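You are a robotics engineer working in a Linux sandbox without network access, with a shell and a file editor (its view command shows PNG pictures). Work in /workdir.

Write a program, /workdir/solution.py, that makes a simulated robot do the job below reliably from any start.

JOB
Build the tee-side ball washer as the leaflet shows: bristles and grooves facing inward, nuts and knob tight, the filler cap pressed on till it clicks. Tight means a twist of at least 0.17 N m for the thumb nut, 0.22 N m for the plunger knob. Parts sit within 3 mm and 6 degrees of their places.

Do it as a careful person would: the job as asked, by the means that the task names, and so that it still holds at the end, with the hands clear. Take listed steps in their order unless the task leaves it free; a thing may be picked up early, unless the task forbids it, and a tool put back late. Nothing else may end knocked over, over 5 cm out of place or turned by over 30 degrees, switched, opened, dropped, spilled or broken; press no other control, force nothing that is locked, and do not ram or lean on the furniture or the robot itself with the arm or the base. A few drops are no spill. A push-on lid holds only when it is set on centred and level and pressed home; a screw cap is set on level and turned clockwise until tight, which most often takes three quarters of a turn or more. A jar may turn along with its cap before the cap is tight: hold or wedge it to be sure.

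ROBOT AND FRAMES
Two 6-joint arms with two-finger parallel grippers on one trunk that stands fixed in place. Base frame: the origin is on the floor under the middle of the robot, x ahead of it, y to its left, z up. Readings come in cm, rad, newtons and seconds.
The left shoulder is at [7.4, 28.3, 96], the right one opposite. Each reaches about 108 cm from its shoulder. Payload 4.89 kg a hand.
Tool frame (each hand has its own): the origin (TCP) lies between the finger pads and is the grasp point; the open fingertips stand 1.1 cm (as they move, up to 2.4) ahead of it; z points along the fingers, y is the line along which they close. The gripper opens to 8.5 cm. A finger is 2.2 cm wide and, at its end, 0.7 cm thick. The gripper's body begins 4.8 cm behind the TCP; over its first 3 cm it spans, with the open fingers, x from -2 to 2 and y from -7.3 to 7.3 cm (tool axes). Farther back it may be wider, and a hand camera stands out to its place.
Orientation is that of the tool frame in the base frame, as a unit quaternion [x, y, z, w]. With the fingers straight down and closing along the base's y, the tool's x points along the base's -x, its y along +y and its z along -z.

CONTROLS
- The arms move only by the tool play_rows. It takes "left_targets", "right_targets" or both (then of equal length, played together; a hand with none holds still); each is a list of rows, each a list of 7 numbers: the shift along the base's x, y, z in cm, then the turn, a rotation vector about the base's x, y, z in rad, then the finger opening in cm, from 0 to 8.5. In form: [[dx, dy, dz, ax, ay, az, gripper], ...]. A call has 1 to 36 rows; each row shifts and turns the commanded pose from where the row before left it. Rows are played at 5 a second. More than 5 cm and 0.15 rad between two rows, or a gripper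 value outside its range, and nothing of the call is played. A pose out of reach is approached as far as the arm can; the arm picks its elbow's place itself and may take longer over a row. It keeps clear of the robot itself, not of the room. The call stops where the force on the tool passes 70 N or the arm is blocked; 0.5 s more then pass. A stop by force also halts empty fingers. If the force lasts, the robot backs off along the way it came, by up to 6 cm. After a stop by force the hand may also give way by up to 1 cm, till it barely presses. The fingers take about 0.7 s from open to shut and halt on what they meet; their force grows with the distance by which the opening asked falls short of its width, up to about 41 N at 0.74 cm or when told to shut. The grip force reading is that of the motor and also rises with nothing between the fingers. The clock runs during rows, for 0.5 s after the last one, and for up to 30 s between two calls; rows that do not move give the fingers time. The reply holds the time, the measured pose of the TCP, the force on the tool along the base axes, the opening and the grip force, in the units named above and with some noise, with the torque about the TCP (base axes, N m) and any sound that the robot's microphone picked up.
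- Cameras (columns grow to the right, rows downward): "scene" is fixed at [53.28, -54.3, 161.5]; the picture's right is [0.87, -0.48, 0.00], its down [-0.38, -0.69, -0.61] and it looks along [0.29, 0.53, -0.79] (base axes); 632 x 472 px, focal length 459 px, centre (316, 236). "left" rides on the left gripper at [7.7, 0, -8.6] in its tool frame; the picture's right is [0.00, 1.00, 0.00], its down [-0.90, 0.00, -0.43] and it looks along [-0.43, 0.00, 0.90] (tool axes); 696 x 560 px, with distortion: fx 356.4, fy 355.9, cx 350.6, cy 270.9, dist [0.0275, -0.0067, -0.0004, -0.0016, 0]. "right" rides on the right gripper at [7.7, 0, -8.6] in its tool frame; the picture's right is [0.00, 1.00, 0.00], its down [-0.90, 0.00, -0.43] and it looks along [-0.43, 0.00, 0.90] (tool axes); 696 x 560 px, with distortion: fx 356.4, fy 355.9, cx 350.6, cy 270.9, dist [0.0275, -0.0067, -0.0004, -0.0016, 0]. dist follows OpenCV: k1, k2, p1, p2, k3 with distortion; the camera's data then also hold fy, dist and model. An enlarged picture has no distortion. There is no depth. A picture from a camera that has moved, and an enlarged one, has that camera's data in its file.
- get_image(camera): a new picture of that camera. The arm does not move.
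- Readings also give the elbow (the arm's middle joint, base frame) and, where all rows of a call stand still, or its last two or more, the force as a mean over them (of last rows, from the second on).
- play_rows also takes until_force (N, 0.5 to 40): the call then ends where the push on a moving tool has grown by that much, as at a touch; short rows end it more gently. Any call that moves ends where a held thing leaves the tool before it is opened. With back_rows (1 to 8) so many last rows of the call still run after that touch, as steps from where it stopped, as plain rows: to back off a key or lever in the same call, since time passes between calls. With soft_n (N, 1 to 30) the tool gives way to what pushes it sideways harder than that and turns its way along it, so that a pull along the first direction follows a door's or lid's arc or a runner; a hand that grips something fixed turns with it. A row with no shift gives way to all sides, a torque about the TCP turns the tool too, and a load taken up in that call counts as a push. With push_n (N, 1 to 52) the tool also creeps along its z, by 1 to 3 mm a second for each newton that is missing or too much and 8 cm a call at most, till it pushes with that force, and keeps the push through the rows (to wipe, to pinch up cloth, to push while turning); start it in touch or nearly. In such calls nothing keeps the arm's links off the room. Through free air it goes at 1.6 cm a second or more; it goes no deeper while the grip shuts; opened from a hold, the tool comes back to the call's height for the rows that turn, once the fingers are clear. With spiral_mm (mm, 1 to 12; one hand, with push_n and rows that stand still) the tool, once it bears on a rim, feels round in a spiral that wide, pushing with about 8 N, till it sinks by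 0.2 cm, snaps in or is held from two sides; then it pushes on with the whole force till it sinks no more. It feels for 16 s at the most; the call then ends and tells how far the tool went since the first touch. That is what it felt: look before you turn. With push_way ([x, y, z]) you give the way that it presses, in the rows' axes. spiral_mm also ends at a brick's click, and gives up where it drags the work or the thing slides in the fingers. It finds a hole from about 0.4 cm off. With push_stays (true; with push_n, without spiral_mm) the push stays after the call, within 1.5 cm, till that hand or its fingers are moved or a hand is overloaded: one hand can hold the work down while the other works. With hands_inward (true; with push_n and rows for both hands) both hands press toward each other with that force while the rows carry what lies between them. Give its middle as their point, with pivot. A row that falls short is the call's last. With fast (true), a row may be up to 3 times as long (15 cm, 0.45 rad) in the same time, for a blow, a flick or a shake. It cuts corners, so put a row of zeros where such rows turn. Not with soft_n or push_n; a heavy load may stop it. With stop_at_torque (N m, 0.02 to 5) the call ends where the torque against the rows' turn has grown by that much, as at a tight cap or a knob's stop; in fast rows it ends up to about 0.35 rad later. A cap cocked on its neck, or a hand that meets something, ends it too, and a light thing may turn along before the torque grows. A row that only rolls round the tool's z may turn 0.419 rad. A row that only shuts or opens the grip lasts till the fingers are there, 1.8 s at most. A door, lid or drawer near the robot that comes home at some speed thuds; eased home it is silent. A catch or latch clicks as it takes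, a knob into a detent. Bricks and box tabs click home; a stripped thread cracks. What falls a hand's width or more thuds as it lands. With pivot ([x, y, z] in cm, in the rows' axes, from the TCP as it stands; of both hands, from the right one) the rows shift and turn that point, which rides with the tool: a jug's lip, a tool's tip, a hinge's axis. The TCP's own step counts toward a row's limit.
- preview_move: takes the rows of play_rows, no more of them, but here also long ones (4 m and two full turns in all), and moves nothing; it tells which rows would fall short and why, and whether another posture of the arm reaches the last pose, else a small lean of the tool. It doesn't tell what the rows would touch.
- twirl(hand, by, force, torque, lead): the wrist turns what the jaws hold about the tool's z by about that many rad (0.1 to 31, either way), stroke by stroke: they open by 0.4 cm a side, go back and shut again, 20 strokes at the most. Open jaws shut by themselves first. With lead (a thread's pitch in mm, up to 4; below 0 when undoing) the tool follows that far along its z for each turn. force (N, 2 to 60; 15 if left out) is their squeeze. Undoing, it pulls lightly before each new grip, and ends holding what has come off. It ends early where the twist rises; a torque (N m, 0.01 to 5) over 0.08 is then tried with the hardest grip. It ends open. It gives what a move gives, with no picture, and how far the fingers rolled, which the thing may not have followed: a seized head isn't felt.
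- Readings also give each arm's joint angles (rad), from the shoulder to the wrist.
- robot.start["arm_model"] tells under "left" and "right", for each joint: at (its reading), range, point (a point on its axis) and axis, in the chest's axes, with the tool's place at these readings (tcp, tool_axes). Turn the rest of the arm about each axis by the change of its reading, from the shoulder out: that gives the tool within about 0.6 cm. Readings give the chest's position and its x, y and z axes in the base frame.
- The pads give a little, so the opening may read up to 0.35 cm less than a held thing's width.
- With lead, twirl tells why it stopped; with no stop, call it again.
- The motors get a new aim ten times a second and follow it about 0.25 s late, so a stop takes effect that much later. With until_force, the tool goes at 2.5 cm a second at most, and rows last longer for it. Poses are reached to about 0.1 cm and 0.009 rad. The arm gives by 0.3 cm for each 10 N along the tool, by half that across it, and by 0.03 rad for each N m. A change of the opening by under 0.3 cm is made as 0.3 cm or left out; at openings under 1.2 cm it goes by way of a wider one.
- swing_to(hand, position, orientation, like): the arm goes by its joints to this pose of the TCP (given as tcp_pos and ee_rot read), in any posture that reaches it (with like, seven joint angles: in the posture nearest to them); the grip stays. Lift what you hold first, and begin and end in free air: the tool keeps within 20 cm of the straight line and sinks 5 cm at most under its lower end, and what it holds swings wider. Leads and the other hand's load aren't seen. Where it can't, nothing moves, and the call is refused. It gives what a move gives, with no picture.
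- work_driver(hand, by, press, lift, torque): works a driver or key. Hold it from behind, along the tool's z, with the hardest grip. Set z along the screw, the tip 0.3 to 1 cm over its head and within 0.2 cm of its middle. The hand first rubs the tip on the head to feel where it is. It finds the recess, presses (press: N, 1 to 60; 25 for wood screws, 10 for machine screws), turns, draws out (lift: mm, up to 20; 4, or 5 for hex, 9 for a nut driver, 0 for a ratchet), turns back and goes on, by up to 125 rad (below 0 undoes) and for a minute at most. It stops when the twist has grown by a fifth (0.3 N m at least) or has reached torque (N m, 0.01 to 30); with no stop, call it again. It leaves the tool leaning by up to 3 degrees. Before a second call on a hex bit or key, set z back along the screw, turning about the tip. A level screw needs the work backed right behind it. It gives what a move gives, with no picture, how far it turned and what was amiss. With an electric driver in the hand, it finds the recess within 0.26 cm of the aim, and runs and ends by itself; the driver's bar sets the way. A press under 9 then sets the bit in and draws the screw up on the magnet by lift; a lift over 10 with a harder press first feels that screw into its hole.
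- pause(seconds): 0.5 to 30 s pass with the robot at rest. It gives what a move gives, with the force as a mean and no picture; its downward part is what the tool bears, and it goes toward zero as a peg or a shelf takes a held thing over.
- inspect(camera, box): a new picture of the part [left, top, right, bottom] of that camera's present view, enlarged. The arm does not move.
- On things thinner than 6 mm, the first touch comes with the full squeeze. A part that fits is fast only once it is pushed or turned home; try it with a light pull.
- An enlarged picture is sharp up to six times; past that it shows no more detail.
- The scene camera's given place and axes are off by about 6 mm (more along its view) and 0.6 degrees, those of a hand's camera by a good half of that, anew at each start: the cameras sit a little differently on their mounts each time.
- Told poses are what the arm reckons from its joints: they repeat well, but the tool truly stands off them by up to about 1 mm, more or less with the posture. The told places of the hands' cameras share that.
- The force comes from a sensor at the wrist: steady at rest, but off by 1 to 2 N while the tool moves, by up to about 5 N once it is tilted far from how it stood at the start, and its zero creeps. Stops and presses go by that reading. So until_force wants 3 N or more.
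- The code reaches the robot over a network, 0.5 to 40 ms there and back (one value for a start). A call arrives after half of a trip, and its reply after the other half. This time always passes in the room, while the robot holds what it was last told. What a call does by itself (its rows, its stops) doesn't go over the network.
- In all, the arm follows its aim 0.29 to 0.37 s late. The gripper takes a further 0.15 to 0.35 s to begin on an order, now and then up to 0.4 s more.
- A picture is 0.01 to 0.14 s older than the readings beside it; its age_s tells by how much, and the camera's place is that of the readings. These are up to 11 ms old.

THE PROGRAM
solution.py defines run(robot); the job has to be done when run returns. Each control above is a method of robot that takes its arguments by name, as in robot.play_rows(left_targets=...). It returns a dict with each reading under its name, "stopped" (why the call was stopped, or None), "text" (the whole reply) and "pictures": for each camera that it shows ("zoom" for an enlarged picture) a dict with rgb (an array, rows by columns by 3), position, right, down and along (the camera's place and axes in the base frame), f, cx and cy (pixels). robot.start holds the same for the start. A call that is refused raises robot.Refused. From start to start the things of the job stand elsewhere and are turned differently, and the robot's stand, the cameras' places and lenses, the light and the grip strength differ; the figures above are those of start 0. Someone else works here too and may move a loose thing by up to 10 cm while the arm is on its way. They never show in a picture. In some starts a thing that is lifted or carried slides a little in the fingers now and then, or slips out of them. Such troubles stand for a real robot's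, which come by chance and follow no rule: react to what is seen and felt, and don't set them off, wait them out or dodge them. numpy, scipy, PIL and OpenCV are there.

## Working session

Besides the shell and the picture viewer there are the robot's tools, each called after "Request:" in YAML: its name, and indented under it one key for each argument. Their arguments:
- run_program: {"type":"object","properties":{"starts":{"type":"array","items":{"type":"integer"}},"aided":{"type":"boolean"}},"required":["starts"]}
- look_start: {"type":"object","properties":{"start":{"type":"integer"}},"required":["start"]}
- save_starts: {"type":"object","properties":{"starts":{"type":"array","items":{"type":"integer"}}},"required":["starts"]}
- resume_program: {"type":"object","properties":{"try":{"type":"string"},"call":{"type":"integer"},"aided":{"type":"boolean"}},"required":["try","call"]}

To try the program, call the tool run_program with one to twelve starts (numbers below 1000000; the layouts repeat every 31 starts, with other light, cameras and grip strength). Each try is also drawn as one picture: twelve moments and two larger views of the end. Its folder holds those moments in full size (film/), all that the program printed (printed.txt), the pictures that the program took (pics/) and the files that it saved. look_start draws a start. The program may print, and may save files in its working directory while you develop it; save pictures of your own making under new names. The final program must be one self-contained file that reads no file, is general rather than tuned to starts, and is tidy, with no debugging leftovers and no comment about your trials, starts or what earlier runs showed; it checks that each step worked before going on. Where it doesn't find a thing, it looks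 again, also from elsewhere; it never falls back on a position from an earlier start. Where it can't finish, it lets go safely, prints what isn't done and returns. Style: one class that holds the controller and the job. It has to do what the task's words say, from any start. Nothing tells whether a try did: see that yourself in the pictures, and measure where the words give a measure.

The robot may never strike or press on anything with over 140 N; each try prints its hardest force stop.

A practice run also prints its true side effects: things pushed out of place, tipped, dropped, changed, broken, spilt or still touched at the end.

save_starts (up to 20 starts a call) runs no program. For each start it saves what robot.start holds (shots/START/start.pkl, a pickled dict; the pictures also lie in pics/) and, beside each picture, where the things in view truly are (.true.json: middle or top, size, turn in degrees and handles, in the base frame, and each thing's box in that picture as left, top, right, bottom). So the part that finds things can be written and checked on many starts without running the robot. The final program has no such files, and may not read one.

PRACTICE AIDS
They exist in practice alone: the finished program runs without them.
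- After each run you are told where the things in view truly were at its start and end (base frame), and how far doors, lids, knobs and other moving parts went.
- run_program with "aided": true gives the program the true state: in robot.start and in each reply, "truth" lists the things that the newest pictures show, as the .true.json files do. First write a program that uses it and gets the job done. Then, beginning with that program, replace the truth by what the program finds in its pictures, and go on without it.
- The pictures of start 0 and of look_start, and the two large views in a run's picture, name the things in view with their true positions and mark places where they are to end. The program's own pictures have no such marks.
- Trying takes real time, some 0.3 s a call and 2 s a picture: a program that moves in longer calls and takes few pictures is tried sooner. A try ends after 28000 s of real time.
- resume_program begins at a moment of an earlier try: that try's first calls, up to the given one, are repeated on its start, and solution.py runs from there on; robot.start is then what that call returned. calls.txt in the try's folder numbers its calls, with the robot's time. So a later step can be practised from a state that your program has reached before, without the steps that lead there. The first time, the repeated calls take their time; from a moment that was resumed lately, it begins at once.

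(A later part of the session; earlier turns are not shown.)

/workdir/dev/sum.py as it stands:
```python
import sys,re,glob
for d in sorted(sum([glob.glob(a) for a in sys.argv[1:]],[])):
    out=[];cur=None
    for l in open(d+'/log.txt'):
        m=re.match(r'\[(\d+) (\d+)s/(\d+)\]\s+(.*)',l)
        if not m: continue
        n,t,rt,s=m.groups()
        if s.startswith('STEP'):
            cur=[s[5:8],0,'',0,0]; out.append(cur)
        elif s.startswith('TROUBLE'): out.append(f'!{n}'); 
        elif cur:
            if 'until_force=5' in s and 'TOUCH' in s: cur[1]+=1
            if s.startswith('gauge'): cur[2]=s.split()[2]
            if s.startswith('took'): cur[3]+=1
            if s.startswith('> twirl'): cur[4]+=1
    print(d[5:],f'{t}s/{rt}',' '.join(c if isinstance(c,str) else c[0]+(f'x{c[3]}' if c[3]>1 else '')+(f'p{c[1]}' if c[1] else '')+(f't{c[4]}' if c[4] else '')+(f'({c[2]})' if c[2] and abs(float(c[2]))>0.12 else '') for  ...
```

Request:
run_program:
  starts: [10,11,12,13,14,15,16,17,18,19,20,21]
  aided: true

```text
start 10: the program ran to its end; ended at 2039 s after 695 calls; force stops 0; side effects: none; picture: runs/026_start10/film.png
truly, at the start (base frame, cm): washer tub middle [76.1, 16.5, 81.5], turned -80.0 degrees; brush strip middle [77.6, 48.8, 80.4], turned -92.0 degrees; brush strip middle [77.4, 43.8, 80.4], turned -92.0 degrees; brush strip middle [77.1, 38.8, 80.4], turned -92.0 degrees; brush strip middle [76.9, 33.8, 80.4], turned -92.0 degrees; guide rail middle [70.0, 50.1, 80.4], turned -92.0 degrees; guide rail middle [69.8, 45.6, 80.4], turned -92.0 degrees; ball paddle middle [69.4, 36.6, 82.8], turned -92.0 degrees; lid gasket middle [95.0, -6.4, 74.9], turned 25.0 degrees; washer cover middle [67.8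, -5.8, 75.6], turned -98.0 degrees; splash bumper middle [77.1, -28.7, 75.3], turned -42.0 degrees; thumb nut middle [86.1, -18.2, 75.5], turned 8.0 degrees; thumb nut middle [61.9, -26.3, 74.5], turned -179.0 degrees; thumb nut middle [93.1, 12.1, 74.5], turned 174.0 degrees; thumb nut middle [104.2, -17.9, 74.5], turned 3.0 degrees; plunger knob middle [73.5, -37.0, 76.0], turned -112.0 degrees
truly, at the end (base frame, cm): washer tub middle [68.7, 7.7, 81.5], turned -65.0 degrees; brush strip middle [67.2, 5.5, 81.2], turned 115.0 degrees; brush strip middle [70.2, 9.9, 81.2], turned -65.0 degrees; brush strip middle [71.3, 7.5, 81.2], turned -65.0 degrees; guide rail middle [67.2, 10.8, 81.2], turned 115.0 degrees; guide rail middle [70.1, 4.6, 81.2], turned -64.0 degrees; ball paddle middle [68.6, 7.7, 83.6], turned -64.0 degrees; lid gasket middle [68.8, 7.7, 86.0], turned -65.0 degrees; washer cover middle [68.7, 7.7, 87.8], turned -65.0 degrees; splash bumper middle [68.6, 7.8, 89.9], turned 115.0 degrees; thumb nut middle [74.5, 5.6, 88.3], turned -41.0 degrees; thumb nut middle [62.4, 11.0, 88.3], turned -164.0 degrees; thumb nut middle [70.8, 13.6, 88.3], turned 170.0 degrees; thumb nut middle [67.3, 0.7, 88.3], turned -14.0 degrees; plunger knob middle [68.6, 7.7, 92.4], turned -104.0 degrees; filler cap middle [65.5, 6.2, 88.5], turned 117.0 degrees
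Trouble: stopped in row 27 (left hand): the held thing left the tool; the commanded pose is now the measured one
Trouble: stopped in row 5 (left hand): the held thing left the tool; the commanded pose is now the measured one
Trouble: stopped in row 5 (right hand): the held thing left the tool; the commanded pose is now the measured one
Trouble: stopped in row 3 (right hand): the held thing left the tool; the commanded pose is now the measured one
The ball washer is built.

start 11: the program ran to its end; ended at 1845 s after 586 calls; force stops 0; side effects: none; picture: runs/026_start11/film.png
truly, at the start (base frame, cm): washer tub middle [83.0, 11.0, 81.5], turned -117.0 degrees; brush strip middle [83.4, 42.2, 80.4], turned -97.0 degrees; brush strip middle [82.8, 37.3, 80.4], turned -97.0 degrees; brush strip middle [82.2, 32.3, 80.4], turned -97.0 degrees; brush strip middle [81.6, 27.3, 80.4], turned -97.0 degrees; guide rail middle [75.9, 44.2, 80.4], turned -97.0 degrees; guide rail middle [75.4, 39.7, 80.4], turned -97.0 degrees; ball paddle middle [74.3, 30.8, 82.8], turned -97.0 degrees; lid gasket middle [66.9, -26.5, 75.2], turned -178.0 degrees; washer cover middle [74.1, -9.5, 75.6], turned -102.0 degrees; splash bumper middle [101.0, -40.0, 74.4], turned -139.0 degrees; thumb nut middle [100.7, -32.7, 74.5], turned -169.0 degrees; thumb nut middle [76.0, -41.3, 74.5], turned -137.0 degrees; thumb nut middle [78.7, -35.9, 74.5], turned -61.0 degrees; thumb nut middle [89.5, -28.9, 75.5], turned -83.0 degrees; plunger knob middle [89.9, -21.2, 77.0], turned 96.0 degrees
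truly, at the end (base frame, cm): washer tub middle [72.6, 4.9, 81.5], turned -93.0 degrees; brush strip middle [70.3, 6.4, 81.2], turned 87.0 degrees; brush strip middle [70.2, 3.7, 81.2], turned 87.0 degrees; brush strip middle [74.9, 6.1, 81.2], turned -93.0 degrees; brush strip middle [74.8, 3.5, 81.2], turned -93.0 degrees; guide rail middle [72.7, 8.3, 81.2], turned 87.0 degrees; guide rail middle [72.4, 1.6, 81.2], turned -94.0 degrees; ball paddle middle [72.6, 5.0, 83.6], turned -92.0 degrees; lid gasket middle [72.6, 4.9, 86.0], turned -93.0 degrees; washer cover middle [72.6, 4.9, 87.8], turned -93.0 degrees; splash bumper middle [72.6, 4.9, 89.9], turned -94.0 degrees; thumb nut middle [68.0, -0.5, 88.3], turned -156.0 degrees; thumb nut middle [76.7, 0.3, 88.3], turned -119.0 degrees; thumb nut middle [77.2, 9.1, 88.3], turned 24.0 degrees; thumb nut middle [68.7, 10.9, 88.3], turned -65.0 degrees; plunger knob middle [72.6, 5.0, 92.4], turned 107.0 degrees
Trouble: the gasket has left the hand
Trouble: the thumb nut is not where it was
The ball washer is built.

start 12: the program ran to its end; ended at 1672 s after 518 calls; force stops 0; side effects: none; picture: runs/026_start12/film.png
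truly, at the start (base frame, cm): washer tub middle [74.4, 4.7, 81.5], turned -71.0 degrees; brush strip middle [78.1, 41.7, 80.4], turned -91.0 degrees; brush strip middle [78.0, 36.7, 80.4], turned -91.0 degrees; brush strip middle [77.9, 31.7, 80.4], turned -91.0 degrees; brush strip middle [77.8, 26.7, 80.4], turned -91.0 degrees; guide rail middle [70.5, 42.8, 80.4], turned -91.0 degrees; guide rail middle [70.4, 38.3, 80.4], turned -91.0 degrees; ball paddle middle [70.2, 29.3, 82.8], turned -91.0 degrees; lid gasket middle [93.7, -12.8, 75.2], turned -124.0 degrees; washer cover middle [66.6, -13.7, 75.6], turned -86.0 degrees; splash bumper middle [82.4, -44.4, 74.4], turned 14.0 degrees; thumb nut middle [89.3, -29.8, 75.5], turned -123.0 degrees; thumb nut middle [92.7, -24.7, 74.8], turned 129.0 degrees; thumb nut middle [72.4, -37.2, 75.5], turned 175.0 degrees; thumb nut middle [62.4, -30.8, 74.5], turned 110.0 degrees; plunger knob middle [94.2, -42.5, 76.0], turned -31.0 degrees
truly, at the end (base frame, cm): washer tub middle [69.0, 5.5, 81.5], turned -72.0 degrees; brush strip middle [66.4, 6.1, 81.2], turned 108.0 degrees; brush strip middle [67.2, 3.5, 81.2], turned 108.0 degrees; brush strip middle [70.8, 7.5, 81.2], turned -72.0 degrees; brush strip middle [71.6, 4.9, 81.2], turned -72.0 degrees; guide rail middle [67.9, 8.8, 81.2], turned 108.0 degrees; guide rail middle [70.1, 2.4, 81.2], turned -73.0 degrees; ball paddle middle [69.0, 5.7, 83.6], turned -70.0 degrees; lid gasket middle [69.1, 5.5, 86.0], turned -73.0 degrees; washer cover middle [69.0, 5.7, 87.8], turned -72.0 degrees; splash bumper middle [68.9, 5.6, 89.9], turned 108.0 degrees; thumb nut middle [74.5, 2.7, 88.3], turned -118.0 degrees; thumb nut middle [66.7, -1.2, 88.3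], turned 101.0 degrees; thumb nut middle [63.2, 9.7, 88.3], turned -166.0 degrees; thumb nut middle [71.8, 11.1, 88.3], turned 129.0 degrees; plunger knob middle [69.0, 5.7, 92.4], turned -14.0 degrees
Trouble: the thumb nut is not where it was
The ball washer is built.

start 13: the program ran to its end; ended at 2756 s after 1129 calls; force stops 0; side effects: none; picture: runs/026_start13/film.png
truly, at the start (base frame, cm): washer tub middle [90.6, 5.6, 81.5], turned 142.0 degrees; brush strip middle [86.6, 40.8, 80.4], turned -105.0 degrees; brush strip middle [85.4, 35.9, 80.4], turned -105.0 degrees; brush strip middle [84.1, 31.1, 80.4], turned -105.0 degrees; brush strip middle [82.9, 26.3, 80.4], turned -105.0 degrees; guide rail middle [79.5, 43.7, 80.4], turned -105.0 degrees; guide rail middle [78.3, 39.3, 80.4], turned -105.0 degrees; ball paddle middle [76.1, 30.6, 82.8], turned -105.0 degrees; lid gasket middle [88.4, -14.0, 75.4], turned -79.0 degrees; washer cover middle [71.9, -3.0, 75.6], turned 69.0 degrees; splash bumper middle [85.6, -43.8, 74.4], turned 64.0 degrees; thumb nut middle [91.4, -27.7, 75.5], turned 38.0 degrees; thumb nut middle [61.0, -35.1, 74.5], turned -101.0 degrees; thumb nut middle [63.2, -40.4, 74.5], turned 110.0 degrees; thumb nut middle [100.7, -35.0, 74.5], turned -41.0 degrees; plunger knob middle [63.4, -17.5, 76.0], turned 38.0 degrees
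truly, at the end (base frame, cm): washer tub middle [80.2, 8.6, 81.5], turned 109.0 degrees; brush strip middle [82.8, 8.2, 81.2], turned -71.0 degrees; brush strip middle [81.9, 10.7, 81.2], turned -71.0 degrees; brush strip middle [78.5, 6.6, 81.2], turned 109.0 degrees; brush strip middle [77.6, 9.1, 81.2], turned 109.0 degrees; guide rail middle [79.1, 11.8, 81.2], turned 108.0 degrees; ball paddle middle [80.2, 8.5, 83.6], turned -70.0 degrees; lid gasket middle [80.2, 8.5, 86.0], turned 109.0 degrees; washer cover middle [80.2, 8.5, 87.8], turned 109.0 degrees; splash bumper middle [85.6, -43.8, 74.4], turned 64.0 degrees; thumb nut middle [74.6, 11.3, 88.3], turned 43.0 degrees; thumb nut middle [75.2, -44.7, 74.5], turned -112.0 degrees; thumb nut middle [67.2, -44.7, 74.5], turned -23.0 degrees; thumb nut middle [100.7, -35.0, 74.5], turned -41.0 degrees; plunger knob middle [63.4, -17.5, 76.0], turned 38.0 degrees; filler cap middle [70.3, -19.6, 74.6], turned -56.0 degrees
Trouble: stopped in row 5 (left hand): the held thing left the tool; the commanded pose is now the measured one
Trouble: no grip is found for the thumb nut
Trouble: no grip is found for the thumb nut
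Trouble: no grip is found for the thumb nut
Trouble: no grip is found for the thumb nut
Trouble: no grip is found for the thumb nut
Trouble: no grip is found for the thumb nut
Trouble: the thumb nut is not where it was
Trouble: no grip is found for the thumb nut
Giving up: no grip is found for the thumb nut. Not done: thumb nut, thumb nut, thumb nut, filler cap, bumper, knob.

start 14: the program ran to its end; ended at 1727 s after 540 calls; force stops 0; side effects: none; picture: runs/026_start14/film.png
truly, at the start (base frame, cm): washer tub middle [81.3, -1.5, 81.5], turned -92.0 degrees; brush strip middle [76.7, 28.7, 80.4], turned -74.0 degrees; brush strip middle [78.1, 23.9, 80.4], turned -74.0 degrees; brush strip middle [79.5, 19.1, 80.4], turned -74.0 degrees; brush strip middle [80.8, 14.3, 80.4], turned -74.0 degrees; guide rail middle [69.1, 27.6, 80.4], turned -74.0 degrees; guide rail middle [70.3, 23.2, 80.4], turned -74.0 degrees; ball paddle middle [72.8, 14.6, 82.8], turned -74.0 degrees; lid gasket middle [96.3, 2.3, 74.2], turned 98.0 degrees; washer cover middle [65.7, -11.8, 75.6], turned 6.0 degrees; splash bumper middle [83.9, -49.9, 74.9], turned 165.0 degrees; thumb nut middle [77.6, -28.4, 74.5], turned 41.0 degrees; thumb nut middle [83.7, -36.0, 75.5], turned -54.0 degrees; thumb nut middle [105.0, -28.1, 74.5], turned 115.0 degrees; thumb nut middle [66.6, -23.5, 74.5], turned 118.0 degrees; plunger knob middle [63.2, -45.7, 76.0], turned -105.0 degrees
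truly, at the end (base frame, cm): washer tub middle [70.6, -4.1, 81.5], turned -92.0 degrees; brush strip middle [68.3, -2.7, 81.2], turned 88.0 degrees; brush strip middle [68.3, -5.3, 81.2], turned 88.0 degrees; brush strip middle [73.0, -2.8, 81.2], turned -92.0 degrees; brush strip middle [72.9, -5.5, 81.2], turned -92.0 degrees; guide rail middle [70.8, -0.7, 81.2], turned 87.0 degrees; guide rail middle [70.4, -7.4, 81.2], turned -92.0 degrees; ball paddle middle [70.6, -4.1, 83.6], turned -92.0 degrees; lid gasket middle [70.6, -4.2, 86.0], turned -93.0 degrees; washer cover middle [70.7, -4.0, 87.8], turned -92.0 degrees; splash bumper middle [70.6, -4.2, 89.9], turned -93.0 degrees; thumb nut middle [75.2, 0.1, 88.3], turned 61.0 degrees; thumb nut middle [66.6, 1.8, 88.3], turned -45.0 degrees; thumb nut middle [66.2, -9.6, 88.3], turned 108.0 degrees; thumb nut middle [74.8, -8.6, 88.3], turned 111.0 degrees; plunger knob middle [70.6, -4.1, 92.4], turned -117.0 degrees
The ball washer is built.

start 15: the program ran to its end; ended at 1729 s after 542 calls; force stops 0; side effects: none; picture: runs/026_start15/film.png
truly, at the start (base frame, cm): washer tub middle [79.3, 18.4, 81.5], turned -100.0 degrees; brush strip middle [83.8, 53.6, 80.4], turned -69.0 degrees; brush strip middle [85.6, 48.9, 80.4], turned -69.0 degrees; brush strip middle [87.4, 44.2, 80.4], turned -69.0 degrees; brush strip middle [89.1, 39.6, 80.4], turned -69.0 degrees; guide rail middle [76.3, 51.8, 80.4], turned -69.0 degrees; guide rail middle [77.9, 47.6, 80.4], turned -69.0 degrees; ball paddle middle [81.1, 39.2, 82.8], turned -69.0 degrees; lid gasket middle [95.7, 17.2, 74.2], turned -98.0 degrees; washer cover middle [68.4, 0.3, 75.6], turned 152.0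 degrees; splash bumper middle [97.8, -31.6, 74.4], turned -171.0 degrees; thumb nut middle [101.8, -12.2, 74.5], turned 147.0 degrees; thumb nut middle [72.4, -29.3, 74.8], turned 150.0 degrees; thumb nut middle [62.9, -12.6, 74.5], turned 125.0 degrees; thumb nut middle [80.6, -33.4, 74.5], turned -5.0 degrees; filler cap middle [67.1, -19.1, 75.6], turned -173.0 degrees
truly, at the end (base frame, cm): washer tub middle [69.2, 8.0, 81.5], turned -77.0 degrees; brush strip middle [66.6, 8.8, 81.2], turned 103.0 degrees; brush strip middle [67.3, 6.2, 81.2], turned 103.0 degrees; brush strip middle [71.2, 9.8, 81.2], turned -77.0 degrees; brush strip middle [71.8, 7.2, 81.2], turned -77.0 degrees; guide rail middle [68.4, 11.3, 81.2], turned 103.0 degrees; guide rail middle [69.9, 4.8, 81.2], turned -77.0 degrees; ball paddle middle [69.2, 8.0, 83.6], turned -76.0 degrees; lid gasket middle [69.2, 8.0, 86.0], turned -78.0 degrees; washer cover middle [69.3, 8.0, 87.8], turned -77.0 degrees; splash bumper middle [69.3, 8.0, 89.9], turned -77.0 degrees; thumb nut middle [72.5, 13.3, 88.3], turned 169.0 degrees; thumb nut middle [63.9, 12.7, 88.3], turned -91.0 degrees; thumb nut middle [66.4, 1.5, 88.3], turned 123.0 degrees; thumb nut middle [74.5, 4.7, 88.3], turned 10.0 degrees; plunger knob middle [69.2, 8.0, 92.4], turned 63.0 degrees
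Trouble: the guide rail is not on its seat
The ball washer is built.

start 16: the program ran to its end; ended at 1794 s after 550 calls; force stops 0; side effects: none; picture: runs/026_start16/film.png
truly, at the start (base frame, cm): washer tub middle [79.0, 5.3, 81.5], turned 80.0 degrees; brush strip middle [84.2, 37.2, 80.4], turned -112.0 degrees; brush strip middle [82.3, 32.6, 80.4], turned -112.0 degrees; brush strip middle [80.4, 27.9, 80.4], turned -112.0 degrees; brush strip middle [78.6, 23.3, 80.4], turned -112.0 degrees; guide rail middle [77.4, 41.0, 80.4], turned -112.0 degrees; guide rail middle [75.8, 36.8, 80.4], turned -112.0 degrees; ball paddle middle [72.4, 28.5, 82.8], turned -112.0 degrees; lid gasket middle [96.3, -12.8, 74.9], turned -62.0 degrees; washer cover middle [73.7, -13.1, 75.6], turned 76.0 degrees; splash bumper middle [101.9, -41.5, 74.4], turned -71.0 degrees; thumb nut middle [75.0, -43.3, 74.5], turned 50.0 degrees; thumb nut middle [82.2, -27.0, 75.5], turned -127.0 degrees; thumb nut middle [84.9, -44.5, 74.5], turned 118.0 degrees; thumb nut middle [62.1, 4.2, 74.5], turned 135.0 degrees; plunger knob middle [103.8, -26.6, 76.0], turned -180.0 degrees
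truly, at the end (base frame, cm): washer tub middle [73.6, 1.7, 81.5], turned 98.0 degrees; brush strip middle [76.1, 0.7, 81.2], turned -82.0 degrees; brush strip middle [75.7, 3.3, 81.2], turned -82.0 degrees; brush strip middle [71.6, -0.1, 81.2], turned 98.0 degrees; brush strip middle [71.2, 2.6, 81.2], turned 98.0 degrees; guide rail middle [74.1, -1.7, 81.2], turned -81.0 degrees; guide rail middle [73.2, 5.0, 81.2], turned 98.0 degrees; ball paddle middle [73.7, 1.6, 83.6], turned 100.0 degrees; lid gasket middle [73.5, 1.6, 86.0], turned 98.0 degrees; washer cover middle [73.6, 1.7, 87.8], turned 98.0 degrees; splash bumper middle [73.7, 1.6, 89.9], turned -83.0 degrees; thumb nut middle [78.6, -3.4, 88.3], turned 64.0 degrees; thumb nut middle [68.7, 5.4, 88.3], turned -114.0 degrees; thumb nut middle [77.0, 7.9, 88.3], turned 136.0 degrees; thumb nut middle [69.9, -3.3, 88.3], turned 104.0 degrees; plunger knob middle [73.7, 1.6, 92.4], turned -171.0 degrees
Trouble: the cover is not where it was
The ball washer is built.

start 17: the program ran to its end; ended at 1906 s after 616 calls; force stops 0; side effects: none; picture: runs/026_start17/film.png
truly, at the start (base frame, cm): washer tub middle [72.3, 9.7, 81.5], turned -9.0 degrees; brush strip middle [82.2, 40.8, 80.4], turned -129.0 degrees; brush strip middle [79.1, 36.9, 80.4], turned -129.0 degrees; brush strip middle [76.0, 33.0, 80.4], turned -129.0 degrees; brush strip middle [72.9, 29.1, 80.4], turned -129.0 degrees; guide rail middle [76.9, 46.3, 80.4], turned -129.0 degrees; guide rail middle [74.1, 42.8, 80.4], turned -129.0 degrees; ball paddle middle [68.4, 35.8, 82.8], turned -129.0 degrees; lid gasket middle [85.2, -14.9, 75.2], turned 71.0 degrees; washer cover middle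 [68.5, -6.6, 75.6], turned -14.0 degrees; splash bumper middle [76.2, -44.0, 74.4], turned -39.0 degrees; thumb nut middle [72.1, -17.6, 74.5], turned -146.0 degrees; thumb nut middle [70.9, -25.6, 75.5], turned 20.0 degrees; thumb nut middle [62.3, -19.7, 74.5], turned -9.0 degrees; thumb nut middle [87.2, -41.0, 74.5], turned 18.0 degrees; plunger knob middle [87.1, -29.3, 77.0], turned 1.0 degrees
truly, at the end (base frame, cm): washer tub middle [70.6, 4.7, 81.5], turned -8.0 degrees; brush strip middle [68.8, 2.6, 81.2], turned 173.0 degrees; brush strip middle [71.6, 2.2, 81.2], turned 172.0 degrees; brush strip middle [69.6, 7.2, 81.2], turned -8.0 degrees; brush strip middle [72.2, 6.8, 81.2], turned -8.0 degrees; guide rail middle [67.2, 5.1, 81.2], turned 172.0 degrees; guide rail middle [73.9, 4.2, 81.2], turned -8.0 degrees; ball paddle middle [70.5, 4.7, 83.6], turned 174.0 degrees; lid gasket middle [70.5, 4.8, 86.0], turned -8.0 degrees; washer cover middle [70.5, 4.7, 87.8], turned -8.0 degrees; splash bumper middle [70.5, 4.6, 89.9], turned -5.0 degrees; thumb nut middle [64.3, 1.3, 88.3], turned -94.0 degrees; thumb nut middle [66.8, 9.7, 88.3], turned -69.0 degrees; thumb nut middle [75.5, 8.4, 88.3], turned -8.0 degrees; thumb nut middle [75.6, -0.3, 88.3], turned 25.0 degrees; plunger knob middle [70.5, 4.7, 92.4], turned 12.0 degrees
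Trouble: stopped in row 5 (right hand): the held thing left the tool; the commanded pose is now the measured one
Trouble: stopped in row 9 (right hand): the held thing left the tool; the commanded pose is now the measured one
Trouble: stopped in row 5 (right hand): the held thing left the tool; the commanded pose is now the measured one
The ball washer is built.

start 18: the program ran to its end; ended at 1657 s after 482 calls; force stops 0; side effects: none; picture: runs/026_start18/film.png
truly, at the start (base frame, cm): washer tub middle [81.1, 4.7, 81.5], turned 86.0 degrees; brush strip middle [84.9, 42.2, 80.4], turned -92.0 degrees; brush strip middle [84.7, 37.2, 80.4], turned -91.0 degrees; brush strip middle [84.6, 32.2, 80.4], turned -91.0 degrees; brush strip middle [84.5, 27.2, 80.4], turned -91.0 degrees; guide rail middle [77.2, 43.4, 80.4], turned -91.0 degrees; guide rail middle [77.1, 38.9, 80.4], turned -91.0 degrees; ball paddle middle [76.9, 29.9, 82.8], turned -91.0 degrees; lid gasket middle [95.6, -11.9, 75.0], turned 175.0 degrees; washer cover middle [69.5, -12.0, 75.6], turned 168.0 degrees; splash bumper middle [79.3, -46.0, 74.4], turned 156.0 degrees; thumb nut middle [80.4, -8.0, 74.5], turned -43.0 degrees; thumb nut middle [70.8, -22.7, 74.5], turned 26.0 degrees; thumb nut middle [86.4, -24.2, 74.8], turned 150.0 degrees; thumb nut middle [63.3, -38.7, 74.5], turned -143.0 degrees; plunger knob middle [98.8, -35.7, 76.0], turned -60.0 degrees
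truly, at the end (base frame, cm): washer tub middle [69.1, 6.0, 81.5], turned 86.0 degrees; brush strip middle [71.5, 7.1, 81.2], turned -94.0 degrees; brush strip middle [66.7, 4.8, 81.2], turned 86.0 degrees; brush strip middle [66.9, 7.4, 81.2], turned 86.0 degrees; guide rail middle [69.0, 2.6, 81.2], turned -94.0 degrees; guide rail middle [69.3, 9.4, 81.2], turned 86.0 degrees; ball paddle middle [69.1, 6.0, 83.6], turned -92.0 degrees; lid gasket middle [69.1, 6.1, 86.0], turned 86.0 degrees; washer cover middle [69.0, 6.1, 87.8], turned 86.0 degrees; splash bumper middle [69.1, 5.9, 89.9], turned -93.0 degrees; thumb nut middle [64.5, 1.9, 88.3], turned -37.0 degrees; thumb nut middle [72.9, 0.0, 88.3], turned -56.0 degrees; thumb nut middle [73.7, 11.4, 88.3], turned 69.0 degrees; thumb nut middle [65.0, 10.7, 88.3], turned -135.0 degrees; plunger knob middle [69.1, 6.0, 92.4], turned -47.0 degrees; filler cap middle [72.6, 5.9, 88.5], turned -116.0 degrees
The ball washer is built.

start 19: the program ran to its end; ended at 2085 s after 691 calls; force stops 0; side effects: none; picture: runs/026_start19/film.png
truly, at the start (base frame, cm): washer tub middle [83.2, 8.4, 81.5], turned -50.0 degrees; brush strip middle [78.7, 40.4, 80.4], turned -99.0 degrees; brush strip middle [77.9, 35.5, 80.4], turned -99.0 degrees; brush strip middle [77.1, 30.5, 80.4], turned -99.0 degrees; brush strip middle [76.3, 25.6, 80.4], turned -99.0 degrees; guide rail middle [71.2, 42.6, 80.4], turned -99.0 degrees; guide rail middle [70.5, 38.1, 80.4], turned -99.0 degrees; ball paddle middle [69.1, 29.2, 82.8], turned -99.0 degrees; lid gasket middle [91.4, -12.8, 75.4], turned 154.0 degrees; washer cover middle [65.2, 1.5, 75.6], turned 98.0 degrees; splash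 bumper middle [74.6, -15.6, 74.4], turned 22.0 degrees; thumb nut middle [66.9, -15.2, 74.5], turned -95.0 degrees; thumb nut middle [83.7, -23.7, 74.5], turned -72.0 degrees; thumb nut middle [76.4, -8.0, 74.5], turned -93.0 degrees; thumb nut middle [108.8, -17.2, 74.5], turned 94.0 degrees; plunger knob middle [72.8, -30.7, 77.0], turned -173.0 degrees
truly, at the end (base frame, cm): washer tub middle [70.9, 3.9, 81.5], turned -53.0 degrees; brush strip middle [68.3, 3.5, 81.2], turned 127.0 degrees; brush strip middle [69.9, 1.5, 81.2], turned 127.0 degrees; brush strip middle [72.0, 6.3, 81.2], turned -53.0 degrees; brush strip middle [73.6, 4.2, 81.2], turned -53.0 degrees; guide rail middle [73.0, 1.1, 81.2], turned -52.0 degrees; ball paddle middle [71.0, 3.8, 83.6], turned -52.0 degrees; lid gasket middle [71.0, 4.0, 86.0], turned -53.0 degrees; washer cover middle [71.0, 3.9, 87.8], turned -53.0 degrees; splash bumper middle [71.0, 3.7, 89.9], turned -53.0 degrees; thumb nut middle [71.0, -3.2, 88.3], turned -98.0 degrees; thumb nut middle [77.1, 3.1, 88.3], turned 31.0 degrees; thumb nut middle [64.1, 5.9, 88.3], turned -176.0 degrees; thumb nut middle [71.8, 10.1, 88.3], turned 52.0 degrees; plunger knob middle [71.0, 3.8, 92.4], turned -166.0 degrees; filler cap middle [68.2, 1.8, 88.5], turned 64.0 degrees
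Trouble: the tub does not show clearly
Trouble: the tub does not show clearly
Trouble: the tub does not show clearly
Trouble: the brush strip is not where it was
Trouble: stopped in row 12 (right hand): the held thing left the tool; the commanded pose is now the measured one
The ball washer is built.

start 20: the program ran to its end; ended at 1749 s after 582 calls; force stops 0; side effects: none; picture: runs/026_start20/film.png
truly, at the start (base frame, cm): washer tub middle [67.9, 5.4, 81.5], turned -111.0 degrees; brush strip middle [81.1, 37.1, 80.4], turned -120.0 degrees; brush strip middle [78.6, 32.7, 80.4], turned -120.0 degrees; brush strip middle [76.2, 28.4, 80.4], turned -120.0 degrees; brush strip middle [73.7, 24.1, 80.4], turned -120.0 degrees; guide rail middle [74.9, 41.7, 80.4], turned -120.0 degrees; guide rail middle [72.7, 37.8, 80.4], turned -120.0 degrees; ball paddle middle [68.3, 30.0, 82.8], turned -120.0 degrees; lid gasket middle [90.8, 5.1, 74.2], turned 123.0 degrees; washer cover middle [70.0, -14.4, 75.6], turned -72.0 degrees; splash bumper middle [83.7, -28.0, 75.4], turned 137.0 degrees; thumb nut middle [79.3, -42.8, 74.5], turned -41.0 degrees; thumb nut middle [65.5, -35.9, 75.1], turned -85.0 degrees; thumb nut middle [70.6, -45.1, 74.5], turned -40.0 degrees; thumb nut middle [85.6, -42.2, 74.5], turned -160.0 degrees; plunger knob middle [100.5, -25.7, 76.0], turned -20.0 degrees
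truly, at the end (base frame, cm): washer tub middle [67.9, 5.3, 81.5], turned -111.0 degrees; brush strip middle [66.2, 7.4, 81.2], turned 69.0 degrees; brush strip middle [65.2, 4.8, 81.2], turned 69.0 degrees; brush strip middle [70.5, 5.7, 81.2], turned -111.0 degrees; brush strip middle [69.6, 3.3, 81.2], turned -111.0 degrees; guide rail middle [69.1, 8.5, 81.2], turned 70.0 degrees; guide rail middle [66.7, 2.2, 81.2], turned -111.0 degrees; ball paddle middle [67.9, 5.4, 83.6], turned -109.0 degrees; lid gasket middle [67.9, 5.2, 86.0], turned -111.0 degrees; washer cover middle [67.9, 5.4, 87.8], turned -111.0 degrees; splash bumper middle [67.9, 5.4, 89.9], turned -110.0 degrees; thumb nut middle [65.9, 12.2, 88.3], turned 2.0 degrees; thumb nut middle [62.0, 1.5, 88.3], turned -15.0 degrees; thumb nut middle [70.5, -0.3, 88.3], turned -33.0 degrees; thumb nut middle [73.5, 7.9, 88.3], turned -151.0 degrees; plunger knob middle [67.9, 5.4, 92.4], turned -17.0 degrees
Trouble: stopped in row 4 (right hand): the held thing left the tool; the commanded pose is now the measured one
The ball washer is built.

start 21: the program ran to its end; ended at 1786 s after 566 calls; force stops 0; side effects: none; picture: runs/026_start21/film.png
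truly, at the start (base frame, cm): washer tub middle [87.7, 19.4, 81.5], turned 175.0 degrees; brush strip middle [79.7, 49.2, 80.4], turned -67.0 degrees; brush strip middle [81.6, 44.6, 80.4], turned -67.0 degrees; brush strip middle [83.6, 39.9, 80.4], turned -67.0 degrees; brush strip middle [85.6, 35.3, 80.4], turned -67.0 degrees; guide rail middle [72.2, 47.1, 80.4], turned -67.0 degrees; guide rail middle [74.0, 42.9, 80.4], turned -67.0 degrees; ball paddle middle [77.5, 34.6, 82.8], turned -67.0 degrees; lid gasket middle [93.3, -5.3, 75.3], turned 162.0 degrees; washer cover middle [65.4, -4.5, 75.6], turned -86.0 degrees; splash bumper middle [84.1, 8.1, 74.4], turned 176.0 degrees; thumb nut middle [98.0, -19.3, 74.5], turned -104.0 degrees; thumb nut middle [78.7, -23.9, 75.5], turned 14.0 degrees; thumb nut middle [85.0, -25.7, 75.5], turned 174.0 degrees; thumb nut middle [61.6, -31.6, 74.5], turned 13.0 degrees; plunger knob middle [82.9, -17.3, 77.0], turned -117.0 degrees
truly, at the end (base frame, cm): washer tub middle [70.5, 5.6, 81.5], turned 155.0 degrees; brush strip middle [70.3, 8.3, 81.2], turned -25.0 degrees; brush strip middle [70.7, 3.0, 81.2], turned 155.0 degrees; brush strip middle [68.3, 4.1, 81.2], turned 155.0 degrees; guide rail middle [73.6, 4.2, 81.2], turned -25.0 degrees; guide rail middle [67.4, 7.1, 81.2], turned 155.0 degrees; ball paddle middle [70.5, 5.6, 83.6], turned -24.0 degrees; lid gasket middle [70.4, 5.6, 86.0], turned 155.0 degrees; washer cover middle [70.5, 5.6, 87.8], turned 155.0 degrees; splash bumper middle [70.6, 5.6, 89.9], turned 156.0 degrees; thumb nut middle [67.1, 11.9, 88.3], turned -125.0 degrees; thumb nut middle [64.6, 3.5, 88.3], turned 37.0 degrees; thumb nut middle [77.4, 7.0, 88.3], turned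 178.0 degrees; thumb nut middle [72.6, -0.2, 88.3], turned 11.0 degrees; plunger knob middle [70.5, 5.6, 92.4], turned -109.0 degrees; filler cap middle [72.0, 8.8, 88.5], turned -176.0 degrees
Trouble: the guide rail is not on its seat
The ball washer is built.
```

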